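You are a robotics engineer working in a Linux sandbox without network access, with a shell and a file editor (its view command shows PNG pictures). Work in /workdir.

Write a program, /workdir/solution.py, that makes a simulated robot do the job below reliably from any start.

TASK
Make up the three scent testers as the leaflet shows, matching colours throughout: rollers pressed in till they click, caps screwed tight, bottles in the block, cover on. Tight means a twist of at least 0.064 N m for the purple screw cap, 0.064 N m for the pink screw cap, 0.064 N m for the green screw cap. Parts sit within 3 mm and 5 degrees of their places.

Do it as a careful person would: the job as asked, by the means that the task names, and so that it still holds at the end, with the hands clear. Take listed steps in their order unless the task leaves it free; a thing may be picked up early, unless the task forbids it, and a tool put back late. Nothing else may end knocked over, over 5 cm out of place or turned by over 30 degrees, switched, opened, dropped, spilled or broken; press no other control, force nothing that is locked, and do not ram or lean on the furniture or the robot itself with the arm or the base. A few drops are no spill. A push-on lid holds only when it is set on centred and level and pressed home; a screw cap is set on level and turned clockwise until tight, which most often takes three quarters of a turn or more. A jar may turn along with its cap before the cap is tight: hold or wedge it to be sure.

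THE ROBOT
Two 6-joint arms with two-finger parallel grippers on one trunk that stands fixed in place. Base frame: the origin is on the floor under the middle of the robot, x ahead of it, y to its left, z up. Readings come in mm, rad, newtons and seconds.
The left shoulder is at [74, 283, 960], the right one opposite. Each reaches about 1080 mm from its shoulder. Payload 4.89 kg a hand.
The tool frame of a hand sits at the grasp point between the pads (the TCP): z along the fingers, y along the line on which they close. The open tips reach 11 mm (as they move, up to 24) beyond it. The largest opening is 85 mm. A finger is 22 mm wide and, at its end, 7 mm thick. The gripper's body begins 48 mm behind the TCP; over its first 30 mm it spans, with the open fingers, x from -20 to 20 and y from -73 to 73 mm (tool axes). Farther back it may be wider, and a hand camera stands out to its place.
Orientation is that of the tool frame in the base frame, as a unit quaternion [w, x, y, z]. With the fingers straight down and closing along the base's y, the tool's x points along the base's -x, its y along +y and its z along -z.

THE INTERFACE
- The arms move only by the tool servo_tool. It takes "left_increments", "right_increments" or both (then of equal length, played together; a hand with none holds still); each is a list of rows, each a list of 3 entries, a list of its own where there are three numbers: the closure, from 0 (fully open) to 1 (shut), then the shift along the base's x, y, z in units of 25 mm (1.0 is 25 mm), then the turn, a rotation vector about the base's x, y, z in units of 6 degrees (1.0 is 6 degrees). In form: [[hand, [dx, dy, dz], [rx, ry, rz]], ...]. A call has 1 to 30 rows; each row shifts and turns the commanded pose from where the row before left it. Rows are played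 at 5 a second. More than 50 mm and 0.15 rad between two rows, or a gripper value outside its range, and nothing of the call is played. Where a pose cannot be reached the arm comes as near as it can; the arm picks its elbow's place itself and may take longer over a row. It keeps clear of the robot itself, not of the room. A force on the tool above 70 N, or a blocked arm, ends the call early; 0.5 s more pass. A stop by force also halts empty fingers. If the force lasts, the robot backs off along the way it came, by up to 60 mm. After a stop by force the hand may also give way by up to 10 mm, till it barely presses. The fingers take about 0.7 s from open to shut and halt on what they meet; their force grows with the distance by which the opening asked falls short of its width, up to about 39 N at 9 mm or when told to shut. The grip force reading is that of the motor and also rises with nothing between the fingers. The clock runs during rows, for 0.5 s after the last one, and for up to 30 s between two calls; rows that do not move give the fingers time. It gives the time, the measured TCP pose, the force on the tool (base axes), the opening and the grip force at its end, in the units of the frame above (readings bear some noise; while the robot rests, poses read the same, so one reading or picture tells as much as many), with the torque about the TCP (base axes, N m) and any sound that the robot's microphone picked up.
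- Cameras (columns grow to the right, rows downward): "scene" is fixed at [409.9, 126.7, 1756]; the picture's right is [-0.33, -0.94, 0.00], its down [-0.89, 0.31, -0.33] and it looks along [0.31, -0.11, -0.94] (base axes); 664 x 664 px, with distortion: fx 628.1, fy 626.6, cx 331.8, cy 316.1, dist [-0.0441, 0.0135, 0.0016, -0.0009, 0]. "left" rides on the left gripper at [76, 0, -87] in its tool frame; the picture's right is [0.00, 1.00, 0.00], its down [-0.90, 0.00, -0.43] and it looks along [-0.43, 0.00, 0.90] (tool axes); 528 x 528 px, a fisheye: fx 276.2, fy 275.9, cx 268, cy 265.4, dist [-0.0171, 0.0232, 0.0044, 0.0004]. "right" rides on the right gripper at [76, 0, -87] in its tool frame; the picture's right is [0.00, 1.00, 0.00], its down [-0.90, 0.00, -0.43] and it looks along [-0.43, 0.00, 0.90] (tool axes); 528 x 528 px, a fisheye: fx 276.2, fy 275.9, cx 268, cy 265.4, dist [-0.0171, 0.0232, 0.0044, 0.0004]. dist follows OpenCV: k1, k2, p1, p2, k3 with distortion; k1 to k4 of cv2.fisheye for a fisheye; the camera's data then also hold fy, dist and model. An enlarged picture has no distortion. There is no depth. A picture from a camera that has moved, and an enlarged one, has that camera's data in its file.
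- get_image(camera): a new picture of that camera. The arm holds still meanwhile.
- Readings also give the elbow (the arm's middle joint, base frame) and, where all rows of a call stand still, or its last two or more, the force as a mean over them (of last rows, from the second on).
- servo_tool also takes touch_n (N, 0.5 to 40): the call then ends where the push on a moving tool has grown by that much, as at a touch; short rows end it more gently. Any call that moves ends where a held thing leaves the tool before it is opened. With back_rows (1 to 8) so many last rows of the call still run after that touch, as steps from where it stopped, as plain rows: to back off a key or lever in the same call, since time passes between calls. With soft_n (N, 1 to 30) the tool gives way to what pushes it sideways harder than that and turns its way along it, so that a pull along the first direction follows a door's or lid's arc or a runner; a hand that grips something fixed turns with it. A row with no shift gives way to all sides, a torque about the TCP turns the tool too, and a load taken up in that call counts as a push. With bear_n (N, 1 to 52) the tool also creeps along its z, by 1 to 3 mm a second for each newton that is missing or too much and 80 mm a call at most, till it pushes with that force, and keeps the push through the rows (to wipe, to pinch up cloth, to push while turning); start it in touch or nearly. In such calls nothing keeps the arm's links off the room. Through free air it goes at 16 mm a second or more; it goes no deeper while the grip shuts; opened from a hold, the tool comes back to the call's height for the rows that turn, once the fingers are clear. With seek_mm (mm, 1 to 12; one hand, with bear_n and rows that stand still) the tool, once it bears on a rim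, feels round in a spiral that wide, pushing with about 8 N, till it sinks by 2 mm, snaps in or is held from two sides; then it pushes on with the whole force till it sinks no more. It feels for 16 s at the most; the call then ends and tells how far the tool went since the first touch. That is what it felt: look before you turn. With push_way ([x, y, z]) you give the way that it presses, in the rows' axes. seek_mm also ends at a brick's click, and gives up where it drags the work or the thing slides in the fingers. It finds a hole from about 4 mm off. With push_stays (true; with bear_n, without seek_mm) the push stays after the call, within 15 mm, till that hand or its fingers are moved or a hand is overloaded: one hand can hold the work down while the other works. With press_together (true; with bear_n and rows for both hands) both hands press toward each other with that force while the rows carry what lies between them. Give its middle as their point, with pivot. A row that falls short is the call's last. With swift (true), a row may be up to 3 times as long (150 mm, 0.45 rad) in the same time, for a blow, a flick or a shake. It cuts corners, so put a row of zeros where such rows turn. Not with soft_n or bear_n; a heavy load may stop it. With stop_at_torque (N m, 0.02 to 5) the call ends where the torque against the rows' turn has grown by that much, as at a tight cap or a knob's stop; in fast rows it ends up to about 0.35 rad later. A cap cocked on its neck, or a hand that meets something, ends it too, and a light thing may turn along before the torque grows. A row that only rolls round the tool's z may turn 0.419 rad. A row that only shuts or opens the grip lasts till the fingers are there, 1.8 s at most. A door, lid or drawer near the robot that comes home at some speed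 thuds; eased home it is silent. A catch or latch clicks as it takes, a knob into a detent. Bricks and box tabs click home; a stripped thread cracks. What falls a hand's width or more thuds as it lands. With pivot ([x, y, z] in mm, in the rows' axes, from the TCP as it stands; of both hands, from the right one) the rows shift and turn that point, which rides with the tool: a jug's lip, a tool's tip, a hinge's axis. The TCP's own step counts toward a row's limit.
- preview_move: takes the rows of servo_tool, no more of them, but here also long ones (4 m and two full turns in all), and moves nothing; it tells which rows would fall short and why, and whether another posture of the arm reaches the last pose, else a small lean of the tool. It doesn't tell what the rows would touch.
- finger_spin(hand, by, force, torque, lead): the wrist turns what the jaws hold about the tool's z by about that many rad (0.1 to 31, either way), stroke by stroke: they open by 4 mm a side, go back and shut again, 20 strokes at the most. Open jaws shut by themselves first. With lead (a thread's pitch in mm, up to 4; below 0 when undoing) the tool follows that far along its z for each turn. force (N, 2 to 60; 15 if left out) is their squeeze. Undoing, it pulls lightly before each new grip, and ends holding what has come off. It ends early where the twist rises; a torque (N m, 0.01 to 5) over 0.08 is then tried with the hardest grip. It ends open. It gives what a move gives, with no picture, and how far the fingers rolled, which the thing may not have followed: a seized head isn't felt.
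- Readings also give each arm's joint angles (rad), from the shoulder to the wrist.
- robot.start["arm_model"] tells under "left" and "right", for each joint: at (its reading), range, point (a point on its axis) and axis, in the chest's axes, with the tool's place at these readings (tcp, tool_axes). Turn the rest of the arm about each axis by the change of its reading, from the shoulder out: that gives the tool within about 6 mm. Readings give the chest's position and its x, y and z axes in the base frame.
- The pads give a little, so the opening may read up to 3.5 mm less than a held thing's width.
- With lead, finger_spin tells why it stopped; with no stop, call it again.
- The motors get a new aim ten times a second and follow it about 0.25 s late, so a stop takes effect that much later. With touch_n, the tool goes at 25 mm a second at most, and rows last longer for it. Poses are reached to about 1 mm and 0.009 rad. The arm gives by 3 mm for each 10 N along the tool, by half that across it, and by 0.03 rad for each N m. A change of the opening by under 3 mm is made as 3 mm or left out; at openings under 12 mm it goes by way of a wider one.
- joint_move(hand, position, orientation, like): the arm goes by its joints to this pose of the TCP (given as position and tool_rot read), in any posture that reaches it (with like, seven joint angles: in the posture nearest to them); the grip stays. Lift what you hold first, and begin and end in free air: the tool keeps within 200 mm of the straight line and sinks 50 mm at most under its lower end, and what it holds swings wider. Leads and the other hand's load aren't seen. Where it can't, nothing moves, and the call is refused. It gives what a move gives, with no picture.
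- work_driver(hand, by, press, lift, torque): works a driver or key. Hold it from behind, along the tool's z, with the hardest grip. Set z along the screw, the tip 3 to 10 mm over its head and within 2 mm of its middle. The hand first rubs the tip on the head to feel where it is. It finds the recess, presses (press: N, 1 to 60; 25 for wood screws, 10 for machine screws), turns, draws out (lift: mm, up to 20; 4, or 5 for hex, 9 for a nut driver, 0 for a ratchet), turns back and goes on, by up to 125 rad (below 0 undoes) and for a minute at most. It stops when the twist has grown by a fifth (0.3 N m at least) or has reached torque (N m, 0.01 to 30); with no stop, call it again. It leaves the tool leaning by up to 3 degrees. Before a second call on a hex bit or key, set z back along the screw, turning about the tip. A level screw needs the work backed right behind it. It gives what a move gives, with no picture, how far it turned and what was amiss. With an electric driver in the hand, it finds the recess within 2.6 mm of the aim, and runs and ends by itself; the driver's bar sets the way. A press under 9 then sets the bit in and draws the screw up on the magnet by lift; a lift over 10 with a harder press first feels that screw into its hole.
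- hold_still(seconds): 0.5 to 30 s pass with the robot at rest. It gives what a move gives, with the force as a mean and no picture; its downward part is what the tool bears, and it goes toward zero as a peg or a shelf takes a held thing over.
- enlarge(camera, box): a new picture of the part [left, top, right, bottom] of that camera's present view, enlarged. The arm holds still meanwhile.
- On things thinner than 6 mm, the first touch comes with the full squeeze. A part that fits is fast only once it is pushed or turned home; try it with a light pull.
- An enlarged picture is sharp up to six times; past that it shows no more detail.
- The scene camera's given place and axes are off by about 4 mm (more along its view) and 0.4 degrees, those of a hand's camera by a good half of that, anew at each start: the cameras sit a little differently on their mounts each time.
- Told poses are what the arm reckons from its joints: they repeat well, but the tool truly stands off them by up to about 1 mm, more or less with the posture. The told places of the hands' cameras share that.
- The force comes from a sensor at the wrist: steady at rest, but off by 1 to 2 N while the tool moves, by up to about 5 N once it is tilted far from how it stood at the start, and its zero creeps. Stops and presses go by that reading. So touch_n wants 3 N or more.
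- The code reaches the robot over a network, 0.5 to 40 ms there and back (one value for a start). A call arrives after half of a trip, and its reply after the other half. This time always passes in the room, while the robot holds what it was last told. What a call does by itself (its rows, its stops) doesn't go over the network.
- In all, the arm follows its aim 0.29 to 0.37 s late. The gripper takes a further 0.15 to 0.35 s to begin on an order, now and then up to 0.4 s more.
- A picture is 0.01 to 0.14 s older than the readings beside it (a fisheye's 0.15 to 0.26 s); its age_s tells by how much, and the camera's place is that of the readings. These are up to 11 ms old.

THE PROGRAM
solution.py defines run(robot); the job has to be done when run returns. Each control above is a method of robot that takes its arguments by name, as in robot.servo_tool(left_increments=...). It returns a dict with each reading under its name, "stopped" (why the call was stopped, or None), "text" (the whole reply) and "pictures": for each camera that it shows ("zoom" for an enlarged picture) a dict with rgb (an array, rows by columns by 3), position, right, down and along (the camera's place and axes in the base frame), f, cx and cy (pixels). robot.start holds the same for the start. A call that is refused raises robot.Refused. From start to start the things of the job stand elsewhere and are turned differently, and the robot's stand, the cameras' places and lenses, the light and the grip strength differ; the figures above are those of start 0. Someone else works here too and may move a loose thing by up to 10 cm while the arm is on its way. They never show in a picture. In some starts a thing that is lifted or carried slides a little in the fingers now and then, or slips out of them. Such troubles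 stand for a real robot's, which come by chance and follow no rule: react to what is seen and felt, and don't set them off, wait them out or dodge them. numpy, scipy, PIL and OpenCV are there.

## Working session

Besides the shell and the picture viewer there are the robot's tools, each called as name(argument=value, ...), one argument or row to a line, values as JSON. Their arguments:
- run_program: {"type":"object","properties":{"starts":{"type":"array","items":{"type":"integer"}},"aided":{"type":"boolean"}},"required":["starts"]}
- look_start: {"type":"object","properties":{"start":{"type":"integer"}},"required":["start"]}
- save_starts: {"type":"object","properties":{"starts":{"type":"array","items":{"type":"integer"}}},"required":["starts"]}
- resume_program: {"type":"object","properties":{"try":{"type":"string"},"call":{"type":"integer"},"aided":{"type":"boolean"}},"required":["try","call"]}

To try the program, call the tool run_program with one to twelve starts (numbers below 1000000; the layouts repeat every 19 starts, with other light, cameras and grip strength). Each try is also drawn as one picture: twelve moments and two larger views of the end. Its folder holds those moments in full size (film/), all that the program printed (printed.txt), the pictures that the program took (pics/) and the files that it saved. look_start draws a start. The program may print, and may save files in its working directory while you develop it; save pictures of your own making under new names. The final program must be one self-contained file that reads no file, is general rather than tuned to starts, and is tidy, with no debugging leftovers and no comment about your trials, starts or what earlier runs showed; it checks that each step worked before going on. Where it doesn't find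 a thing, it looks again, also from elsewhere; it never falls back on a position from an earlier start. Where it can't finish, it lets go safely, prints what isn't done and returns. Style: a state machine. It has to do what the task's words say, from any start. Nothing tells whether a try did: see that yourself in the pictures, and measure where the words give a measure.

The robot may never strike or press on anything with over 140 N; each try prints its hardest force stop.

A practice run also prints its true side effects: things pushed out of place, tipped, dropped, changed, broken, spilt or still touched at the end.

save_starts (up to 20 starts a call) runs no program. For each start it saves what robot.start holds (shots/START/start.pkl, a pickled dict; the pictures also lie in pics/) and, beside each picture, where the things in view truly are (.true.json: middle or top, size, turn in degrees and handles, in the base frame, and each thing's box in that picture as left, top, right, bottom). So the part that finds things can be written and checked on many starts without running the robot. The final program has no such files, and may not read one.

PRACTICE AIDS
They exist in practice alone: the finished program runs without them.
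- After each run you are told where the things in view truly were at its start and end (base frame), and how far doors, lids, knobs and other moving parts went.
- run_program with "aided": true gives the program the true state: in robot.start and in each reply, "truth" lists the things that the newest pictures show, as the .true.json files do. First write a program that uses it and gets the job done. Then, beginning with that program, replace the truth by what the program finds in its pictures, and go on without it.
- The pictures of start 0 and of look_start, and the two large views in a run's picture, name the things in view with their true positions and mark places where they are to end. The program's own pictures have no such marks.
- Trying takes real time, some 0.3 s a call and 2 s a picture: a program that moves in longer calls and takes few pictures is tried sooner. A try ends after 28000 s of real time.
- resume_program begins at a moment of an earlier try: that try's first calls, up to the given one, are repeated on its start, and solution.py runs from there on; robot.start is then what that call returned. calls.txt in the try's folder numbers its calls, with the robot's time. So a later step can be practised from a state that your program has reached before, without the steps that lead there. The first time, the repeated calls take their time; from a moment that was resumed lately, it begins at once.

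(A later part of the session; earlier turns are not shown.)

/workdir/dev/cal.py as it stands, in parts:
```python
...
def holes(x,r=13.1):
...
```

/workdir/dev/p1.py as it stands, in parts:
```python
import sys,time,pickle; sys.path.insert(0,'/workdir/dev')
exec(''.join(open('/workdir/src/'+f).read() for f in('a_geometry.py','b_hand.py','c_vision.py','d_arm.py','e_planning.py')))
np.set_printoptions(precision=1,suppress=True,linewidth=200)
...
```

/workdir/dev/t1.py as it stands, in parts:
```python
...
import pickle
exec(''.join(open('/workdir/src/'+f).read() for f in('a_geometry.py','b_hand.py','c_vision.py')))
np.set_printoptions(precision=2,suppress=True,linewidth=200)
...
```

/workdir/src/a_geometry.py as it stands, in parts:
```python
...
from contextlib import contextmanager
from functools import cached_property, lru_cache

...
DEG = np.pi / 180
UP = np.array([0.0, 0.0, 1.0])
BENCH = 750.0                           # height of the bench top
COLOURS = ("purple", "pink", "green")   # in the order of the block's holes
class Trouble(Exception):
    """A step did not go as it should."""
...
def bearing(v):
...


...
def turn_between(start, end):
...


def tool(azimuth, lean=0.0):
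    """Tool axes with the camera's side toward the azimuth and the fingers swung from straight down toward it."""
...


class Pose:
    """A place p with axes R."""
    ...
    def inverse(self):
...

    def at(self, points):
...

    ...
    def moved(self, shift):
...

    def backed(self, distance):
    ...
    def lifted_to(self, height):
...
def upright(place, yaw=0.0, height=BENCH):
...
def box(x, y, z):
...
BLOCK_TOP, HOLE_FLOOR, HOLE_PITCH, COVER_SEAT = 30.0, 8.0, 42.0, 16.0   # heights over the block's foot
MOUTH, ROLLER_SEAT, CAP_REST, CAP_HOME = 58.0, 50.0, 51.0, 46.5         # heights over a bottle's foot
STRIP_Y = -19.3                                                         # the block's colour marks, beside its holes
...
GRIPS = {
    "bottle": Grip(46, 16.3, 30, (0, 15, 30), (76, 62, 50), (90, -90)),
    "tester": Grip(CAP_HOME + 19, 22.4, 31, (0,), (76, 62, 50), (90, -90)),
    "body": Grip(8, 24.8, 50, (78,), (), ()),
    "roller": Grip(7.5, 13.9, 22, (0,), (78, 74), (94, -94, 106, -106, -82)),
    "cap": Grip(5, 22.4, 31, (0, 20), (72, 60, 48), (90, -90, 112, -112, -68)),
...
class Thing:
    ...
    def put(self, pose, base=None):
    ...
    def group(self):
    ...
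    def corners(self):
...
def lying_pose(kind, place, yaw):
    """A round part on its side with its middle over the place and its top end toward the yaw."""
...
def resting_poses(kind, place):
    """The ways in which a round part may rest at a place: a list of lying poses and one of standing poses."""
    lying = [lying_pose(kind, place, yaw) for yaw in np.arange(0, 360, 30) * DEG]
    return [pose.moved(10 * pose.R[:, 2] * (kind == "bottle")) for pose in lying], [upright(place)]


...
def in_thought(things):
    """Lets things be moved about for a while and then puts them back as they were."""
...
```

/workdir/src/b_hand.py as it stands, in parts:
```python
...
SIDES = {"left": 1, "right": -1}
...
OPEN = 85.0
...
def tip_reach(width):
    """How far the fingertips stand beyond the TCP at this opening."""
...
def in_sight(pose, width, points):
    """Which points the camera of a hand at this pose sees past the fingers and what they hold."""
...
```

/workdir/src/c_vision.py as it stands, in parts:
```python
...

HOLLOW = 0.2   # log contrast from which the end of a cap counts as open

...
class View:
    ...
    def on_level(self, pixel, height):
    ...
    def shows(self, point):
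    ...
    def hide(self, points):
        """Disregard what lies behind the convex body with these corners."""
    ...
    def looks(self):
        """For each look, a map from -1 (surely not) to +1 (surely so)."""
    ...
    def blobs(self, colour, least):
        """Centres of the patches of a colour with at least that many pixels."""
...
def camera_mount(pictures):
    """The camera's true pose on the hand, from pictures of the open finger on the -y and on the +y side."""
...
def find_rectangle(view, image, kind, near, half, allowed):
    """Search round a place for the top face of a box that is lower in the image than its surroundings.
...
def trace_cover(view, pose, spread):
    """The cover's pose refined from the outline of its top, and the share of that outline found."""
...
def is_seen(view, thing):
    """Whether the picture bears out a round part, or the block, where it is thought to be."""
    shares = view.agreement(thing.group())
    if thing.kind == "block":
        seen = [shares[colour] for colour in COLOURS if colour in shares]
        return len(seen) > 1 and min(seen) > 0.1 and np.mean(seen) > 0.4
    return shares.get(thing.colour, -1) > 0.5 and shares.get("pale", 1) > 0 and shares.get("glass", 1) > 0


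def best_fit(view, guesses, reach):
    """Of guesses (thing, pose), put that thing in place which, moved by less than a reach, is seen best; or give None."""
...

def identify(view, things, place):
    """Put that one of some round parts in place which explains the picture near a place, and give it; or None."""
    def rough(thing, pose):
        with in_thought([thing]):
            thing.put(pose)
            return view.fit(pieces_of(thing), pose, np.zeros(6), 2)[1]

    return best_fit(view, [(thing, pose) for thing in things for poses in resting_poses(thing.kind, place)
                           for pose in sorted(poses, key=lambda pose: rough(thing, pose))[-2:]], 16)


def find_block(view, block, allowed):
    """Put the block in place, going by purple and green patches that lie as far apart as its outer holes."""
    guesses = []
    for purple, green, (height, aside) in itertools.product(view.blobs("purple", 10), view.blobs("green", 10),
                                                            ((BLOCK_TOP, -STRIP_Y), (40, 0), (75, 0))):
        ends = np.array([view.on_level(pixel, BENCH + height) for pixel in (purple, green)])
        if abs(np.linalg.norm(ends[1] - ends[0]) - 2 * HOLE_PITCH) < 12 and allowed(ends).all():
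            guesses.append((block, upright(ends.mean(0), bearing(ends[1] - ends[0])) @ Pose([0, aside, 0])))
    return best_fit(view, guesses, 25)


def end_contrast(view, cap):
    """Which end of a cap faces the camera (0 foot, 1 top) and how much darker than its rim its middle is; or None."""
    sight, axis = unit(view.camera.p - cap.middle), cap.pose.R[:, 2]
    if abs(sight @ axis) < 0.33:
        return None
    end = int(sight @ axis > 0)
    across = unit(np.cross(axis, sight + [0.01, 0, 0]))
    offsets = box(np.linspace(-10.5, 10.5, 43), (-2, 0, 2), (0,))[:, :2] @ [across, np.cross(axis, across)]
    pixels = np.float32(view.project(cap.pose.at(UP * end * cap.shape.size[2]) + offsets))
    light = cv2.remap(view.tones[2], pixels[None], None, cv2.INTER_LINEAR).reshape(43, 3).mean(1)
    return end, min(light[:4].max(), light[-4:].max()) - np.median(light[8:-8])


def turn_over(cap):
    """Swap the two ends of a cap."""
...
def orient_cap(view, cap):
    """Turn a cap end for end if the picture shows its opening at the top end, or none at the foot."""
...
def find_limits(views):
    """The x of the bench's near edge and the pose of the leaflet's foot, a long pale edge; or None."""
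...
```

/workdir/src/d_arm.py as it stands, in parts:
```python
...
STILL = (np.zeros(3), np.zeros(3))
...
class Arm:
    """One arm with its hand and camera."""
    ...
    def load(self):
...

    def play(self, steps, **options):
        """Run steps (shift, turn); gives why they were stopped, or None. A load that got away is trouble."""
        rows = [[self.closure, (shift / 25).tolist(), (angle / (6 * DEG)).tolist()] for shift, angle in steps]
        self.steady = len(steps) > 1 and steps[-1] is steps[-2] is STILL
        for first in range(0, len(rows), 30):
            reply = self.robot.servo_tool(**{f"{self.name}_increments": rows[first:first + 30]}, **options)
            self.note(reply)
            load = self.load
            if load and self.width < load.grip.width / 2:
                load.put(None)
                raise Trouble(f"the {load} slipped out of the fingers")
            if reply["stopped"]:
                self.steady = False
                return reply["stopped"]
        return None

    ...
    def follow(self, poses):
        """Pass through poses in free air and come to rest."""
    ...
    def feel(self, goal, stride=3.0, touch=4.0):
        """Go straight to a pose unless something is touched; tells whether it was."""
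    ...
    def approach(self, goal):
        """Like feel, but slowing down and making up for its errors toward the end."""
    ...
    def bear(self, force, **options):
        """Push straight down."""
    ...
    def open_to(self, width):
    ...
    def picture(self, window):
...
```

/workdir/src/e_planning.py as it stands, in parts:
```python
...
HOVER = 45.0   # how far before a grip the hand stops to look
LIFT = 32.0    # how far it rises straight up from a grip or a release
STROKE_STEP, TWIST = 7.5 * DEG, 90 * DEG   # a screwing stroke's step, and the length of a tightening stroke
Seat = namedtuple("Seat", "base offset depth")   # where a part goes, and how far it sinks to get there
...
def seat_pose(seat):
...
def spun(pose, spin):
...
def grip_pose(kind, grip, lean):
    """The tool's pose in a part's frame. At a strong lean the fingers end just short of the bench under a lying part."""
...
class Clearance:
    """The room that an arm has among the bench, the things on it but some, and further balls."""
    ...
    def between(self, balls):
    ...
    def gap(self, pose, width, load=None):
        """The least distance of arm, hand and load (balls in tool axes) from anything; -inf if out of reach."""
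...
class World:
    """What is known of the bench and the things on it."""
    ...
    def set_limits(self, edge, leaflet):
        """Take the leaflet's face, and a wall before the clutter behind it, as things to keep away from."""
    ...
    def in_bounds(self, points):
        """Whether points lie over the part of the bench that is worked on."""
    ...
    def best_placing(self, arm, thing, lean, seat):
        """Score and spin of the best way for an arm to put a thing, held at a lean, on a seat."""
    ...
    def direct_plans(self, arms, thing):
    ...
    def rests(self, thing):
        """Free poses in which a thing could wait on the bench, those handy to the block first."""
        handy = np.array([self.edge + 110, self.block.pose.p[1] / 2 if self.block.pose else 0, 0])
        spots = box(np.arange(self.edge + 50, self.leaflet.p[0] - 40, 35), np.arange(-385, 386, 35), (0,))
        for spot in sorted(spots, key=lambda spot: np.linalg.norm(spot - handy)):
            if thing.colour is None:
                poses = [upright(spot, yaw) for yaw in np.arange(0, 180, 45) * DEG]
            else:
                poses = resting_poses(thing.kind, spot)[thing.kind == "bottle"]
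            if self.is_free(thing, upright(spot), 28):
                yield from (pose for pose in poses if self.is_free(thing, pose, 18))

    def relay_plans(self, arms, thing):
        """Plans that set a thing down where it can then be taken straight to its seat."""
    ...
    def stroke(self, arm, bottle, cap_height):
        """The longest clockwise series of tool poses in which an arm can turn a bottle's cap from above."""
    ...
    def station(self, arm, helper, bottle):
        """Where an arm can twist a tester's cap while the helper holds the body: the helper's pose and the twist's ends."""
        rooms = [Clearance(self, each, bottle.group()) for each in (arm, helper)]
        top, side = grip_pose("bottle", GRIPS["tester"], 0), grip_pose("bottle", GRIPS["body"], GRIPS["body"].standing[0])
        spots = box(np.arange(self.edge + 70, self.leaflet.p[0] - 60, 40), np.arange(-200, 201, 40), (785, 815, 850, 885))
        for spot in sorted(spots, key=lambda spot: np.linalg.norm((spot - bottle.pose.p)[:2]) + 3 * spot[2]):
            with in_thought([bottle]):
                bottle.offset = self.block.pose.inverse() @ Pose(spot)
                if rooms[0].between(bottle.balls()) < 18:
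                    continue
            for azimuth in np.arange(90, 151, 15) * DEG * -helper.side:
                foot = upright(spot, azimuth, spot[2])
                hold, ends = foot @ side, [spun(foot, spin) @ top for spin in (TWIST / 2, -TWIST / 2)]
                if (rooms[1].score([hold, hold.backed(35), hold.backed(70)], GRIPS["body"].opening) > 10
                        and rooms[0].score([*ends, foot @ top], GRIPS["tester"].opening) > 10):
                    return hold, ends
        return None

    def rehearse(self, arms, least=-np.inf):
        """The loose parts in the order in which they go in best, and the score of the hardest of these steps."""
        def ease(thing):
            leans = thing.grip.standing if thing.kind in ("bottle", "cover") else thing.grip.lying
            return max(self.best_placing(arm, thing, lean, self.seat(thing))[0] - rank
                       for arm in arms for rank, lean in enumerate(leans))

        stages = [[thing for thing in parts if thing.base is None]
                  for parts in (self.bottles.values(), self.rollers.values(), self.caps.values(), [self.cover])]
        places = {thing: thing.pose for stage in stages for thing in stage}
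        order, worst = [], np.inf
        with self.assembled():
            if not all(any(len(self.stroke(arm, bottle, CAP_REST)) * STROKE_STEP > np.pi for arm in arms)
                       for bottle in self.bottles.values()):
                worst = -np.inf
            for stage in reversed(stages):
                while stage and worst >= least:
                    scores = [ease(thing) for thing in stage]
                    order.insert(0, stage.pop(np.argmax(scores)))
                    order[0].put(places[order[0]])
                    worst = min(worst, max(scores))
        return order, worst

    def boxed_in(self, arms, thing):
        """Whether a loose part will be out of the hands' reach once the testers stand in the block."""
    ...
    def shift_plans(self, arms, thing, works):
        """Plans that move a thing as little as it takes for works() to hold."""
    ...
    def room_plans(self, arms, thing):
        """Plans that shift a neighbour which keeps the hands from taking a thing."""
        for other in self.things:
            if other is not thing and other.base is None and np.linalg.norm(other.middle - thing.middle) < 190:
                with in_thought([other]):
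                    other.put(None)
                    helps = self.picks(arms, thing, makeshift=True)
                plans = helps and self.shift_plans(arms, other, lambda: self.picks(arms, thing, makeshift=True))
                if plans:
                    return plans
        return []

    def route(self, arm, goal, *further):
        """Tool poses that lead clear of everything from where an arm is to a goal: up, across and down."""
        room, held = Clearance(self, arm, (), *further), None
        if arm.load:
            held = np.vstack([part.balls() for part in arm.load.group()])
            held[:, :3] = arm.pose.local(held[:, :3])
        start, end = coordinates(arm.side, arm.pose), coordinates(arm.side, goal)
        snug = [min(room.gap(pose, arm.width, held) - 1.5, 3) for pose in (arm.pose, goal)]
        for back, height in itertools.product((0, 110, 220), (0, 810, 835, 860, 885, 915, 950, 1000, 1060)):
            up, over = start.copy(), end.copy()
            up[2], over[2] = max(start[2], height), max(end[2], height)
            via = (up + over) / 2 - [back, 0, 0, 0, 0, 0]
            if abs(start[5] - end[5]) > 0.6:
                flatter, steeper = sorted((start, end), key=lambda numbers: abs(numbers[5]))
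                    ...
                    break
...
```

```bash
cd /workdir; df -h . | tail -1; python3 - <<'E'
import re
def sub(f,a,b):
    s=open(f).read(); assert s.count(a)==1,(f,a,s.count(a)); open(f,'w').write(s.replace(a,b))
A,B,C,D,E=['src/'+f for f in('a_geometry.py','b_hand.py','c_vision.py','d_arm.py','e_planning.py')]
sub(A,'from functools import cached_property, lru_cache','from functools import cached_property, lru_cache, partial')
sub(C,'HOLLOW = 0.2 ','HOLLOW = 0.42 ')
sub(C,'''    return shares.get(thing.colour, -1) > 0.5 and shares.get("pale", 1) > 0 and shares.get("glass", 1) > 0
''','''    least = 0.25 if thing.kind == "bottle" else 0.5
    return shares.get(thing.colour, -1) > least and shares.get("pale", 1) > 0 and shares.get("glass", 1) > 0
''')
sub(C,'''def identify(view, things, place):
    """Put that one of some round parts in place which explains the picture near a place, and give it; or None."""
''','''def identify(view, things, place, tumbled):
    """Put that one of some round parts in place which explains the picture near a place, and give it; or None.

    Bottles are taken to stand and other parts to lie, unless they may have tumbled."""
''')
sub(C,'''    return best_fit(view, [(thing, pose) for thing in things for poses in resting_poses(thing.kind, place)
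                           for pose in sorted(poses, key=lambda pose: rough(thing, pose))[-2:]], 16)
''','''    return best_fit(view, [(thing, pose) for thing in things for poses in resting_poses(thing.kind, place)[:1 + tumbled]
                           for pose in sorted(poses, key=lambda pose: rough(thing, pose))[-2:]], 16)
''')
sub(A,'''    """The ways in which a round part may rest at a place: a list of lying poses and one of standing poses."""
    lying = [lying_pose(kind, place, yaw) for yaw in np.arange(0, 360, 30) * DEG]
    return [pose.moved(10 * pose.R[:, 2] * (kind == "bottle")) for pose in lying], [upright(place)]
''','''    """The ways in which a round part may rest at a place: a list of the usual poses and one of the others."""
    lying, standing = [lying_pose(kind, place, yaw) for yaw in np.arange(0, 360, 30) * DEG], [upright(place)]
    return (standing, [pose.moved(10 * pose.R[:, 2]) for pose in lying]) if kind == "bottle" else (lying, standing)
''')
sub(E,'resting_poses(thing.kind, spot)[thing.kind == "bottle"]','resting_poses(thing.kind, spot)[0]')
s=open(C).read(); i=s.index('def find_block('); j=s.index('def end_contrast(')
s=s[:i]+'''def block_guesses(view):
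    """Poses of the block that suit a purple and a green patch, as its marks or as the parts in its outer holes."""
    for (height, aside), purple, green in itertools.product(((BLOCK_TOP, -STRIP_Y), (40, 0), (75, 0)),
                                                            view.blobs("purple", 10), view.blobs("green", 10)):
        ends = np.array([view.on_level(pixel, BENCH + height) for pixel in (purple, green)])
        if abs(np.linalg.norm(ends[1] - ends[0]) - 2 * HOLE_PITCH) < 12:
            yield upright(ends.mean(0), bearing(ends[1] - ends[0])) @ Pose([0, aside, 0])


'''+s[j:]
open(C,'w').write(s)
sub(E,'''            with in_thought([bottle]):
                bottle.offset = self.block.pose.inverse() @ Pose(spot)
                if rooms[0].between(bottle.balls()) < 18:
                    continue
''','''            if rooms[0].between(bottle.shape.bulk + [*spot, 0]) < 18:
                continue
''')
sub(E,'''    def rehearse(self''','''    def pressing(self, arms, thing):
        """The arm and the tool axes that suit best to press on the top of a seated part with shut fingers."""
        place = thing.pose.at(UP * (thing.shape.size[2] + tip_reach(0)))
        rooms = {arm: Clearance(self, arm, [thing]) for arm in arms}
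        options = [(arm, Pose(place, tool(azimuth))) for arm in arms for azimuth in np.arange(0, 360, 20) * DEG]
        arm, pose = max(options, key=lambda way: rooms[way[0]].score([way[1].moved(12 * UP)], 0))
        return arm, pose.R

    def vantage(self, arm, goal):
        """A tool pose over a goal at the block and turned as it is, from which the camera sees the block well."""
        room, held = Clearance(self, arm), arm.held()
        lowest = goal.at(np.vstack([held[:, :3] - held[:, 3:] * goal.R[2], [0, 0, tip_reach(arm.width)]]))[:, 2].min()
        rise = max(part.corners()[:, 2].max() for part in self.block.group()) + 14 - lowest
        marks = self.block.pose.at(box((-56, -42, -14, 14, 42, 56), (STRIP_Y, 0, 12), (BLOCK_TOP + 5,)))
        frame = upright(goal.p, bearing(goal.R[:, 1]), goal.p[2] + max(rise, 0))
        shifts = box(np.arange(-90, 91, 30), np.arange(-120, 121, 30), (0, 30, 70))
        options = [(Pose(frame.at(shift), goal.R), np.linalg.norm(shift) / 400) for shift in shifts]
        options.sort(key=lambda option: option[1] - in_sight(option[0], arm.width, marks).mean())
        return next((pose for pose, _ in options if room.gap(pose, arm.width, held) > 12), Pose(frame.p, goal.R))

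    def rehearse(self''')
sub(E,'''        room, held = Clearance(self, arm, (), *further), None
        if arm.load:
            held = np.vstack([part.balls() for part in arm.load.group()])
            held[:, :3] = arm.pose.local(held[:, :3])
''','''        room, held = Clearance(self, arm, (), *further), arm.held()
''')
sub(E,'''        for back, height in itertools.product((0, 110, 220), (0,''','''        for back, height in itertools.product((0, 50, 110, 220), (0,''')
sub(E,'if other is not thing and other.base is None and np','if other is not thing and other.base is None and other.pose and np')
sub(D,'''    def play(self''','''    def held(self):
        """The balls of what the hand holds, in tool axes."""
        balls = np.vstack([np.zeros((0, 4)), *(part.balls() for load in self.riders for part in load.group())])
        return np.column_stack([self.pose.local(balls[:, :3]), balls[:, 3]])

    def play(self''')
E
cat > src/f_job.py <<'E'


# ---------------------------------------------------------------------------------------------- the job

WIDE = (118, 20, 418, 320)                                      # the window of a hand's camera that looks straight down
FINGER_WINDOWS = (110, 280, 230, 400), (310, 280, 430, 400)
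SEARCH_ROUNDS = ((215, (130, 390)), (90, (80, 300)), (260, (30, 250, 480)), (30, (190, 450)))   # x past the edge, y
LOOKOUT_HEIGHT, FURTHEST_LOOKOUT = 1020.0, 825.0
THREAD_ANGLE = 620 * DEG    # enough to run a cap down its thread
TIGHT = 0.14                # N m that a cap must resist: twice what is asked, as some of it is friction
SETBACKS = 20               # how many are put up with


class Job:
    """The state machine. A state does one step, checks it and gives the next state; a failed check raises Trouble."""

    def __init__(self, robot):
        self.world, self.arms = World(), [Arm(robot, name) for name in SIDES]
        self.missing = set(self.world.things)   # to be looked for
        self.fast = set()                       # rollers clicked in, caps run down, bottles tightened, cover pressed
        self.plan, self.order, self.setbacks = None, [], Counter()

    # ------------------------------------------------------------------ what the states share

    @property
    def holder(self):
        return next((arm for arm in self.arms if arm.load), None)

    def other(self, arm):
        return self.arms[arm is self.arms[0]]

    def travel(self, arm, goal):
        arm.follow(self.world.route(arm, goal, self.other(arm).balls()))

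    def park(self, arm):
        if np.linalg.norm(arm.pose.p - arm.home.p) > 30:
            self.travel(arm, arm.home)

    def move(self, arm, goal):
        """Bring an arm to a pose through free air, with the other one out of its way."""
        self.park(self.other(arm))
        self.travel(arm, goal)

    def look(self, arm, place, radius, apart=()):
        """A close view of a place, without the known things that stand before it."""
        view = arm.look(place, radius)
        for thing in set(self.world.things) - {self.world.cover, *self.missing, *apart}:
            if thing.pose and np.linalg.norm(thing.middle - view.camera.p) < np.linalg.norm(place - view.camera.p):
                view.hide(thing.corners())
        return view

    def sight_block(self, arm, goal):
        """Go near a goal at the block and see exactly where the block stands."""
        block = self.world.block
        self.move(arm, self.world.vantage(arm, goal))
        if not best_fit(self.look(arm, block.middle + 25 * UP, 80, block.group()), [(block, block.pose)], 12):
            raise Trouble("the block is not where it was")

    def sight_loose(self, arm, thing):
        """See exactly where a thing lies on the bench under the hand."""
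        before, view = thing.pose, self.look(arm, thing.middle, 0.6 * max(thing.shape.size) + 15, thing.group())
        if thing.kind == "cover":
            pose, share = trace_cover(view, before, np.array([4, 4, 0, 0, 0, 0.06]))
            found = share > 0.7
            thing.put(pose)
        elif thing.kind == "rack":
            found = self.find_box(view, thing, thing.middle, 100)
        else:
            found = identify(view, [thing], thing.middle, thing.lying == (thing.kind == "bottle"))
        if not found:
            raise Trouble(f"the {thing} is not where it was")
        if thing.kind == "cap":
            if thing.pose.R[:, 2] @ before.R[:, 2] < 0:
                turn_over(thing)
            orient_cap(view, thing)

    def grasp(self, arm, goal, grip, name):
        """Go round something with the open fingers and shut them on it."""
        if arm.approach(goal) and np.linalg.norm(arm.pose.p - goal.p) > 3:
            raise Trouble(f"the fingers met something on their way to the {name}")
        arm.open_to(0)
        if abs(arm.width - grip.width) > 1.5 + 0.06 * grip.width:
            width = arm.width
            arm.open_to(grip.opening)
            raise Trouble(f"the fingers shut to {width:.0f} mm on the {name}")

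    def lower(self, arm, goal, depth):
        """Lower the load till it stands; if it lands on the rim of its seat, feel for the way in."""
        thing = arm.load
        touched = arm.approach(goal.moved(UP * (depth + 1.5))) or arm.feel(goal.moved(-5 * UP))
        if touched and depth and arm.pose.p[2] > goal.p[2] + 3:
            arm.bear(22 if thing.kind == "cover" else 8, seek_mm=4, push_way=[0, 0, -1])
        if not touched or arm.pose.p[2] > goal.p[2] + (3 if depth else 8):
            raise Trouble(f"the {thing} did not come to stand at its place")

    def let_go(self, arm, seat):
        thing = arm.load
        thing.put(seat_pose(seat), seat.base)
        arm.open_to(max(arm.width, thing.grip.width) + 8)
        arm.follow([arm.pose.moved(UP * max(seat.depth + 12, LIFT))])

    # ------------------------------------------------------------------ finding things

    def survey(self):
        """Find the bench's edge and the leaflet from above."""
        views, x = [], FURTHEST_LOOKOUT - 30 * (self.setbacks.total() % 4)
        for arm in self.arms:
            arm.follow([arm.pose.lifted_to(LOOKOUT_HEIGHT)])
        for arm, y in itertools.product(self.arms, (390, 130)):
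            self.move(arm, Pose([x, y * arm.side, LOOKOUT_HEIGHT], tool(np.pi)))
            views.append(arm.view(WIDE))
        limits = find_limits(views)
        if not limits:
            raise Trouble("the bench's edge and the leaflet are not seen")
        self.world.set_limits(*limits)
        return self.calibrate

    def calibrate(self):
        """Learn how each camera sits on its hand, from the open fingers seen against the bench."""
        for arm in reversed(self.arms):
            best = 0.0
            for y in (400, 300, 500, 200):
                self.move(arm, Pose([self.world.edge + 10, y * arm.side, 950], tool(np.pi)))
                mount, share = camera_mount([arm.picture(window) for window in FINGER_WINDOWS])
                if share > max(best, 0.7):
                    arm.mount, best = mount, share
                if best >= 0.9:
                    break
        return self.choose

    def search(self):
        """Look over the bench from one place after another till nothing is missing."""
        world, self.order = self.world, []
        for number, (x, places) in enumerate(SEARCH_ROUNDS):
            x = min(world.edge + x, FURTHEST_LOOKOUT) - 15 * (self.setbacks.total() % 3)
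            for arm, y in itertools.product([self.holder] if self.holder else self.arms, places):
                if self.missing:
                    self.move(arm, Pose([x, y * arm.side, LOOKOUT_HEIGHT], tool(np.pi)))
                    self.scan(arm, tumbled=number > 0)
            self.missing.discard(world.rack)
            if not self.missing:
                return self.choose
        raise Trouble("not found: " + ", ".join(sorted(map(str, self.missing))))

    def find_box(self, view, thing, near, half):
        """Put the cover or the rack in place by its outline; tells whether it was seen."""
        def allowed(points):
            local = abs(self.world.block.pose.local(points))
            return self.world.in_bounds(points) & ((local[..., 0] > 85) | (local[..., 1] > 45))

        image = view.warmth if thing.kind == "cover" else -view.looks["wood"]
        pose, contrast = find_rectangle(view, image, thing.kind, near, half, allowed)
        if contrast > 0.76:
            thing.put(pose)
        return contrast > 0.76

    def scan(self, arm, tumbled):
        """Look for the missing things in a wide view, and closely at each likely place."""
        world, block, view = self.world, self.world.block, arm.view(WIDE)
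        for guess in block_guesses(view):
            if block in self.missing and world.in_bounds(guess.p):
                if best_fit(self.look(arm, guess.p + 30 * UP, 95, block.group()), [(block, guess)], 25):
                    self.missing.remove(block)
        if block in self.missing:
            return
        for thing in self.missing & {world.cover, world.rack}:
            if self.find_box(view, thing, view.on_level(view.centre, BENCH), 250):
                self.missing.remove(thing)
        for colour in COLOURS:
            kin = [thing for thing in world.things if thing.colour == colour and thing.base is None]
            for pixel in view.blobs(colour, 8):
                place = view.on_level(pixel, BENCH + 12)
                for thing in set(world.things) - {world.cover, world.rack, *self.missing}:
                    if thing.pose:
                        view.hide(thing.corners())
                if self.missing.intersection(kin) and world.in_bounds(place) and view.shows(place):
                    close = self.look(arm, place, 45)
                    found = identify(close, kin, place, tumbled)
                    self.missing.discard(found)
                    if found and found.kind == "cap":
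                        orient_cap(close, found)

    # ------------------------------------------------------------------ deciding

    def choose(self):
        """Decide what comes next."""
        world = self.world
        if world.leaflet is None:
            return self.survey
        if self.missing:
            return self.search
        if self.holder:
            loose_cap = self.holder.load.grip is GRIPS["tester"] and self.holder.load not in self.fast
            return self.tighten if loose_cap and self.plan.lean == 0 else self.deliver
        for thing in world.things:
            if thing.base and thing not in self.fast:
                if thing.kind != "bottle":
                    return partial(self.screw if thing.kind == "cap" else self.press, thing)
                if thing.grip is GRIPS["tester"]:
                    return self.adopt([plan for plan in world.direct_plans(self.arms, thing)
                                       if world.station(plan.arm, self.other(plan.arm), thing)], thing)
        if world.cover.base:
            return self.finish
        return self.next_part if self.order else self.arrange

    def adopt(self, plans, thing):
        if not plans:
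            raise Trouble(f"there is no way to handle the {thing}")
        self.plan = max(plans, key=lambda plan: plan.score)
        return self.fetch

    def arrange(self):
        """Settle the order of the parts; first shift the block, if the hands would not get at it where it stands."""
        world = self.world
        order, worst = world.rehearse(self.arms)
        plans = worst < 4 and world.shift_plans(self.arms, world.block, lambda: world.rehearse(self.arms, 5)[1] >= 5)
        if plans:
            return self.adopt(plans, world.block)
        self.order = order
        return self.next_part

    def next_part(self):
        """Plan to bring the next part to its seat, by way of another place or after making room if need be."""
        world, loose = self.world, [thing for thing in self.order if thing.base is None]
        for thing in loose:
            plans = thing.kind in ("roller", "cap") and world.boxed_in(self.arms, thing) and world.relay_plans(self.arms, thing)
            if plans:
                return self.adopt(plans, thing)
        for thing in (thing for thing in loose if thing.kind == loose[0].kind):
            for planner in (world.direct_plans, world.relay_plans, world.room_plans):
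                plans = planner(self.arms, thing)
                if plans:
                    return self.adopt(plans, thing)
        return self.adopt([], loose[0])

    # ------------------------------------------------------------------ handling

    def fetch(self):
        """Take up the part of the plan, after a last look at it."""
        _, arm, thing, lean, spin, _ = self.plan
        grip = grip_pose(thing.kind, thing.grip, lean)
        planned = spun(thing.pose, spin) @ grip
        arm.open_to(thing.grip.opening)
        if thing in self.world.block.group():
            self.sight_block(arm, planned)
            self.move(arm, (spun(thing.pose, spin) @ grip).backed(HOVER))
        else:
            self.move(arm, planned.backed(HOVER))
            self.sight_loose(arm, thing)
        goal = spun(thing.pose, spin) @ grip
        if np.linalg.norm(goal.p - planned.p) > 7 or np.linalg.norm(turn_between(planned.R, goal.R)) > 12 * DEG:
            self.setbacks[f"the {thing} lay otherwise than thought"] += 1
            return self.choose
        arm.follow([goal.backed(HOVER - 4)])
        self.grasp(arm, goal, thing.grip, thing)
        rise = self.world.seat(thing).depth + 12 if thing.base else LIFT
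        thing.put(Pose(arm.pose.at(arm.pose.local(goal.p) * [1, 0, 1]), arm.pose.R) @ grip.inverse(), arm)
        arm.follow([arm.pose.moved(rise * UP)])
        return self.choose

    def deliver(self):
        """Put the load on its seat, or on a free place of the bench if the seat cannot be reached."""
        world, (_, arm, thing, lean, _, wanted) = self.world, self.plan
        for seat in itertools.chain([wanted] * bool(wanted), (Seat(None, pose, 0) for pose in world.rests(thing))):
            score, spin = world.best_placing(arm, thing, lean, seat)
            if score > -np.inf:
                break
        else:
            raise Trouble(f"there is no place for the {thing}")
        if seat.base:
            self.sight_block(arm, spun(seat_pose(seat), spin) @ thing.offset.inverse())
        goal = spun(seat_pose(seat), spin) @ thing.offset.inverse()
        self.move(arm, goal.moved(UP * (seat.depth + 14)))
        self.lower(arm, goal, seat.depth)
        self.let_go(arm, seat)
        return self.choose

    def press(self, thing):
        """Press a roller in till it clicks, or the cover home, with the tips of the shut fingers."""
        arm, axes = self.world.pressing(self.arms, thing)
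        tips = UP * (thing.shape.size[2] + tip_reach(0))
        arm.open_to(0)
        self.sight_block(arm, Pose(thing.pose.at(tips), axes))
        goal = Pose(thing.pose.at(tips), axes)
        self.move(arm, goal.moved(16 * UP))
        arm.sounds.clear()
        if not arm.approach(goal.moved(-6 * UP)):
            thing.put(None)
            raise Trouble(f"the {thing} is not on its seat")
        for force in (30, 50) if thing.kind == "roller" else (48,):
            if not arm.sounds:
                arm.bear(force)
        home = arm.sounds if thing.kind == "roller" else arm.pose.p[2] < goal.p[2] + 1.5
        arm.follow([goal.moved(LIFT * UP)])
        if not home:
            raise Trouble(f"the {thing} did not go home")
        self.fast.add(thing)
        if thing.kind == "roller":
            thing.put(thing.base.pose.moved(ROLLER_SEAT * UP), thing.base)
        return self.choose

    def screw(self, cap):
        """Run a cap down its thread, stroke by stroke, as far as it goes before the bottle turns along."""
        world, bottle, grip = self.world, cap.base, GRIPS["tester"]
        arm = max(self.arms, key=lambda arm: len(world.stroke(arm, bottle, CAP_REST)))
        turned = 0.0
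        arm.open_to(grip.opening)
        while turned < THREAD_ANGLE:
            poses = world.stroke(arm, bottle, cap.offset.p[2])
            if len(poses) < 6:
                raise Trouble(f"there is no room to turn the {cap}")
            if not turned:
                self.sight_block(arm, poses[0])
                poses = world.stroke(arm, bottle, cap.offset.p[2])
            self.move(arm, poses[0].backed(30))
            self.grasp(arm, poses[0], grip, cap)
            height, count = arm.pose.p[2], len(poses) - 1
            stopped = arm.play([(np.zeros(3), -UP * STROKE_STEP * count / (count // 2))] * (count // 2) + [STILL], bear_n=4)
            level = np.clip(cap.offset.p[2] + arm.pose.p[2] - height, CAP_HOME, CAP_REST)
            cap.put(bottle.pose.moved(level * UP), bottle)
            turned += count * STROKE_STEP
            arm.open_to(grip.opening)
            arm.follow([arm.pose.backed(30)])
            if stopped:
                raise Trouble(f"the {cap} could not be turned: {stopped}")
        if cap.offset.p[2] > CAP_REST - 2:
            raise Trouble(f"the {cap} did not take the thread")
        self.fast.add(cap)
        bottle.grip = grip
        return self.choose

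    def tighten(self):
        """Twist the cap of the tester in the hand tight, while the other hand holds its bottle."""
        arm, bottle = self.plan.arm, self.plan.thing
        helper, body = self.other(arm), GRIPS["body"]
        station = self.world.station(arm, helper, bottle)
        if not station:
            raise Trouble(f"there is no room to hold the {bottle}")
        hold, (start, end) = station
        self.move(arm, start)
        helper.open_to(body.opening)
        self.travel(helper, hold.backed(70))
        try:
            self.grasp(helper, hold, body, bottle)
            for _ in range(6):
                if self.twist(arm, end):
                    self.fast.add(bottle)
                    return self.choose
                offset = bottle.offset
                bottle.put(bottle.pose, helper)
                arm.open_to(bottle.grip.opening)
                arm.follow([Pose(arm.pose.p, start.R)])
                arm.open_to(0)
                bottle.put(arm.pose @ offset, arm)
            raise Trouble(f"the cap of the {bottle} does not get tight")
        finally:
            if not helper.load:
                helper.open_to(body.opening)
                helper.follow([hold.backed(70)])

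    def twist(self, arm, end):
        """Turn clockwise toward a pose till the cap resists enough, and ease off; tells whether it did."""
        arm.play([STILL] * 3)
        slack = arm.twist
        while (left := -turn_between(arm.pose.R, end.R)[2]) > 3 * DEG:
            count = 1 if arm.twist - slack > 0.025 else 2
            arm.play([(np.zeros(3), -UP * min(3 * DEG, left))] * count + [STILL] * 2)
            if arm.twist - slack > TIGHT:
                return True
        return False

    # ------------------------------------------------------------------ ending

    def recover(self):
        """After trouble: draw the hands clear and doubt the places of things."""
        world = self.world
        for arm in self.arms:
            if not arm.load and arm.width > 3 and arm.closure == 1:
                arm.open_to(min(arm.width + 8, OPEN))
            if arm.pose.p[2] < 900:
                arm.feel(arm.pose.moved(UP * (45 + 40 * (arm.load is world.cover))), 5, 15)
        doubted = [world.block] if self.holder else [thing for thing in world.things if thing.base is None]
        self.missing.update(thing for thing in doubted if thing.base is None)
        return self.choose

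    def finish(self):
        for arm in self.arms:
            self.park(arm)

    def give_up(self):
        """Set down what is held and leave the hands clear."""
        if self.holder:
            self.plan = self.plan._replace(seat=None)
            self.deliver()
        return self.finish

    def undone(self):
        return [str(thing) for thing in self.world.things
                if thing.kind not in ("block", "rack") and not (isinstance(thing.base, Thing) and thing in self.fast)]


def run(robot):
    job = Job(robot)
    state = job.survey
    while state:
        try:
            state = state()
        except (Trouble, robot.Refused) as trouble:
            print("Trouble:", trouble)
            job.setbacks[str(trouble)] += 1
            count = job.setbacks.total()
            state = job.recover if count < SETBACKS else job.give_up if count < SETBACKS + 3 else None
    print("Not done: " + ", ".join(job.undone()) if job.undone() else "The three testers are made up.")
E
python3 --version; grep -h "turn\|Tz" runs/0{09,10,11}_start0/printed.txt | tail -22 | cut -c1-200
```

```text
/dev/vda        252G  2.0G   80G   3% /
Python 3.13.15
  z 826.6 F [-2.5, 0.8, 32.6] Tz 0.02 cap 132.0 [804.0, 835.0] bottle 126.0 rel 6 tool 116 blk 58.0 [770.0, 46.0, 765.0]
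  z 822.1 F [-4.9, 0.3, 45.9] Tz 0.03 cap 120.0 [804.0, 835.0] bottle 114.0 rel 6 tool 104 blk 57.0 [771.0, 46.0, 765.0]
  z 822.1 F [-4.4, -0.8, 44.0] Tz 0.04 cap 108.0 [804.0, 836.0] bottle 102.0 rel 6 tool 92 blk 57.0 [771.0, 46.0, 765.0]
  z 822.0 F [-4.6, -0.1, 45.7] Tz 0.02 cap 96.0 [804.0, 836.0] bottle 90.0 rel 6 tool 80 blk 57.0 [771.0, 47.0, 765.0]
  z 930.3 F [0.7, 0.2, 0.0] Tz 0.04 -0.42 cap -120.0 [890.0, 921.0] bottle -147.0 [843.0, 901.0] rel 27 tool 130
  z 930.2 F [0.0, 0.3, 0.3] Tz 0.06 -0.42 cap -125.0 [890.0, 921.0] bottle -147.0 [843.0, 901.0] rel 22 tool 125
  z 930.2 F [-0.1, 0.0, 0.7] Tz 0.09 -0.49 cap -130.0 [890.0, 921.0] bottle -147.0 [843.0, 901.0] rel 17 tool 120
  z 930.1 F [0.3, 0.5, 0.0] Tz 0.12 -0.53 cap -136.0 [890.0, 921.0] bottle -147.0 [843.0, 901.0] rel 11 tool 115
  z 930.1 F [0.3, -0.1, 0.4] Tz 0.11 -0.47 cap -141.0 [890.0, 921.0] bottle -147.0 [843.0, 901.0] rel 6 tool 110
  z 930.2 F [1.1, 0.0, -0.6] Tz 0.33 -0.69 cap -143.0 [890.0, 921.0] bottle -148.0 [843.0, 902.0] rel 5 tool 106
  z 930.1 F [0.6, 1.2, 1.2] Tz 0.31 -0.7 cap -143.0 [890.0, 921.0] bottle -148.0 [843.0, 901.0] rel 5 tool 100
  z 930.2 F [2.9, 1.5, 0.4] Tz 0.23 -0.57 cap -142.0 [890.0, 921.0] bottle -148.0 [843.0, 902.0] rel 6 tool 95
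  z 930.1 F [1.3, 1.7, 0.3] Tz 0.13 -0.5 cap -142.0 [890.0, 921.0] bottle -148.0 [843.0, 902.0] rel 6 tool 90
  z 930.1 F [1.2, 0.2, 0.4] Tz 0.15 -0.49 cap -142.0 [890.0, 921.0] bottle -148.0 [843.0, 901.0] rel 6 tool 85
  z 930.1 F [2.8, 0.6, 0.3] Tz 0.35 -0.67 cap -143.0 [890.0, 921.0] bottle -148.0 [843.0, 901.0] rel 5 tool 80
  z 930.2 F [3.0, -0.3, -0.2] Tz 0.43 -0.77 cap -145.0 [890.0, 921.0] bottle -150.0 [843.0, 902.0] rel 5 tool 75
  z 930.2 F [3.1, -0.5, 0.5] Tz 0.3 -0.6 cap -150.0 [890.0, 921.0] bottle -156.0 [843.0, 902.0] rel 6 tool 70
  z 930.7 F [3.8, -1.0, -0.1] Tz 0.46 -0.83 cap -154.0 [890.0, 922.0] bottle -160.0 [844.0, 902.0] rel 6 tool 66
  z 930.5 F [4.2, -0.4, 0.2] Tz 0.35 -0.69 cap -154.0 [890.0, 922.0] bottle -160.0 [843.0, 902.0] rel 6 tool 60
  z 930.4 F [4.2, -0.6, 0.2] Tz 0.26 -0.61 cap -154.0 [890.0, 921.0] bottle -159.0 [843.0, 902.0] rel 5 tool 55
  z 930.4 F [3.8, -0.9, 0.2] Tz 0.17 -0.55 cap -154.0 [890.0, 921.0] bottle -159.0 [843.0, 902.0] rel 5 tool 50
  z 930.4 F [3.0, -1.0, 0.0] Tz 0.1 -0.48 cap -154.0 [890.0, 921.0] bottle -159.0 [843.0, 902.0] rel 5 tool 45
```

```bash
cd /workdir; for r in 008 009 010 011; do echo == $r; grep -h "Tz\|bear\|jaw" runs/${r}_start0/printed.txt | head -34 | cut -c1-130; done; head -c 600 runs/011_start0/calls.txt | head -3
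```

```text
== 008
jaw 26 25.9 0.0
jaw 0 14.4 38.8
== 009
jaw 34 33.8 0.1
jaw 0 22.3 39.2
jaw 34 34.6 0.0
jaw 0 22.0 39.4
jaw 34 34.6 0.1
jaw 0 22.0 38.6
jaw 34 34.6 0.0
== 010
bear 5
  z 842.3 F [-0.2, 0.9, 4.6] Tz 0.01 cap -37.0 [805.0, 836.0] bottle -112.0 rel 75 tool -52 blk 58.0 [769.0, 47.0, 765.0]
  z 842.2 F [-1.3, 0.2, 6.5] Tz 0.01 cap -49.0 [805.0, 836.0] bottle -113.0 rel 64 tool -64 blk 58.0 [769.0, 47.0, 765.0]
  z 842.3 F [-2.1, 0.9, 5.6] Tz 0.01 cap -61.0 [805.0, 836.0] bottle -113.0 rel 52 tool -76 blk 58.0 [769.0, 47.0, 765.0]
  z 842.2 F [-1.8, 1.0, 5.1] Tz 0.01 cap -73.0 [805.0, 836.0] bottle -114.0 rel 41 tool -88 blk 58.0 [769.0, 47.0, 765.0]
  z 842.1 F [-1.5, 1.1, 3.9] Tz 0.0 cap -85.0 [805.0, 836.0] bottle -115.0 rel 30 tool -100 blk 58.0 [769.0, 47.0, 765.0]
  z 842.1 F [-0.8, 0.2, 4.2] Tz 0.0 cap -97.0 [805.0, 836.0] bottle -123.0 rel 26 tool -112 blk 58.0 [770.0, 47.0, 765.0]
bear 15
  z 841.5 F [-1.5, 0.1, 15.0] Tz 0.01 cap -109.0 [805.0, 836.0] bottle -126.0 rel 17 tool -124 blk 58.0 [770.0, 47.0, 765.0]
  z 841.5 F [-1.3, 1.0, 15.7] Tz 0.01 cap -120.0 [805.0, 836.0] bottle -134.0 rel 14 tool -136 blk 58.0 [770.0, 47.0, 765.0]
  z 841.5 F [-2.3, 0.7, 13.5] Tz 0.0 cap -133.0 [805.0, 836.0] bottle -146.0 rel 13 tool -148 blk 58.0 [770.0, 47.0, 765.0]
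  z 841.5 F [-1.7, 0.6, 15.2] Tz 0.01 cap -145.0 [805.0, 836.0] bottle -158.0 rel 13 tool -160 blk 58.0 [770.0, 47.0, 765.0]
bear 25
  z 841.2 F [-2.4, 1.2, 24.2] Tz 0.02 cap -156.0 [804.0, 836.0] bottle -162.0 rel 6 tool -172 blk 58.0 [770.0, 46.0, 765.0]
  z 840.9 F [-1.5, 0.9, 24.6] Tz 0.01 cap -167.0 [804.0, 836.0] bottle -173.0 rel 6 tool 176 blk 58.0 [770.0, 46.0, 765.0]
  z 840.7 F [-1.7, 1.5, 25.3] Tz 0.02 cap -179.0 [804.0, 836.0] bottle 175.0 rel 6 tool 164 blk 58.0 [770.0, 46.0, 765.0]
  z 840.7 F [-0.6, 0.6, 25.0] Tz 0.01 cap 169.0 [804.0, 836.0] bottle 163.0 rel 6 tool 152 blk 58.0 [770.0, 46.0, 765.0]
bear 35
  z 834.2 F [-3.0, 0.9, 33.4] Tz 0.02 cap 156.0 [804.0, 835.0] bottle 151.0 rel 5 tool 140 blk 58.0 [770.0, 46.0, 765.0]
  z 832.6 F [-2.9, 0.9, 34.1] Tz 0.05 cap 146.0 [804.0, 835.0] bottle 141.0 rel 5 tool 128 blk 58.0 [770.0, 46.0, 765.0]
  z 826.6 F [-2.5, 0.8, 32.6] Tz 0.02 cap 132.0 [804.0, 835.0] bottle 126.0 rel 6 tool 116 blk 58.0 [770.0, 46.0, 765.0]
bear 45
  z 822.1 F [-4.9, 0.3, 45.9] Tz 0.03 cap 120.0 [804.0, 835.0] bottle 114.0 rel 6 tool 104 blk 57.0 [771.0, 46.0, 765.0]
  z 822.1 F [-4.4, -0.8, 44.0] Tz 0.04 cap 108.0 [804.0, 836.0] bottle 102.0 rel 6 tool 92 blk 57.0 [771.0, 46.0, 765.0]
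  z 822.0 F [-4.6, -0.1, 45.7] Tz 0.02 cap 96.0 [804.0, 836.0] bottle 90.0 rel 6 tool 80 blk 57.0 [771.0, 47.0, 765.0]
jaw 34 34.6 0.2
== 011
jaw 34 34.6 0.0
jaw 0 22.3 38.6
jaw 50 50.4 0.1
jaw 0 24.8 38.8
  z 930.3 F [0.7, 0.2, 0.0] Tz 0.04 -0.42 cap -120.0 [890.0, 921.0] bottle -147.0 [843.0, 901.0] rel 27 tool 130
  z 930.2 F [0.0, 0.3, 0.3] Tz 0.06 -0.42 cap -125.0 [890.0, 921.0] bottle -147.0 [843.0, 901.0] rel 22 tool 125
  z 930.2 F [-0.1, 0.0, 0.7] Tz 0.09 -0.49 cap -130.0 [890.0, 921.0] bottle -147.0 [843.0, 901.0] rel 17 tool 120
  z 930.1 F [0.3, 0.5, 0.0] Tz 0.12 -0.53 cap -136.0 [890.0, 921.0] bottle -147.0 [843.0, 901.0] rel 11 tool 115
  z 930.1 F [0.3, -0.1, 0.4] Tz 0.11 -0.47 cap -141.0 [890.0, 921.0] bottle -147.0 [843.0, 901.0] rel 6 tool 110
  z 930.2 F [1.1, 0.0, -0.6] Tz 0.33 -0.69 cap -143.0 [890.0, 921.0] bottle -148.0 [843.0, 902.0] rel 5 tool 106
  z 930.1 F [0.6, 1.2, 1.2] Tz 0.31 -0.7 cap -143.0 [890.0, 921.0] bottle -148.0 [843.0, 901.0] rel 5 tool 100
  z 930.2 F [2.9, 1.5, 0.4] Tz 0.23 -0.57 cap -142.0 [890.0, 921.0] bottle -148.0 [843.0, 902.0] rel 6 tool 95
  z 930.1 F [1.3, 1.7, 0.3] Tz 0.13 -0.5 cap -142.0 [890.0, 921.0] bottle -148.0 [843.0, 902.0] rel 6 tool 90
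  z 930.1 F [1.2, 0.2, 0.4] Tz 0.15 -0.49 cap -142.0 [890.0, 921.0] bottle -148.0 [843.0, 901.0] rel 6 tool 85
  z 930.1 F [2.8, 0.6, 0.3] Tz 0.35 -0.67 cap -143.0 [890.0, 921.0] bottle -148.0 [843.0, 901.0] rel 5 tool 80
  z 930.2 F [3.0, -0.3, -0.2] Tz 0.43 -0.77 cap -145.0 [890.0, 921.0] bottle -150.0 [843.0, 902.0] rel 5 tool 75
  z 930.2 F [3.1, -0.5, 0.5] Tz 0.3 -0.6 cap -150.0 [890.0, 921.0] bottle -156.0 [843.0, 902.0] rel 6 tool 70
  z 930.7 F [3.8, -1.0, -0.1] Tz 0.46 -0.83 cap -154.0 [890.0, 922.0] bottle -160.0 [844.0, 902.0] rel 6 tool 66
  z 930.5 F [4.2, -0.4, 0.2] Tz 0.35 -0.69 cap -154.0 [890.0, 922.0] bottle -160.0 [843.0, 902.0] rel 6 tool 60
  z 930.4 F [4.2, -0.6, 0.2] Tz 0.26 -0.61 cap -154.0 [890.0, 921.0] bottle -159.0 [843.0, 902.0] rel 5 tool 55
  z 930.4 F [3.8, -0.9, 0.2] Tz 0.17 -0.55 cap -154.0 [890.0, 921.0] bottle -159.0 [843.0, 902.0] rel 5 tool 50
  z 930.4 F [3.0, -1.0, 0.0] Tz 0.1 -0.48 cap -154.0 [890.0, 921.0] bottle -159.0 [843.0, 902.0] rel 5 tool 45
1 2.0 s servo_tool
2 3.0 s servo_tool
3 3.8 s servo_tool
```

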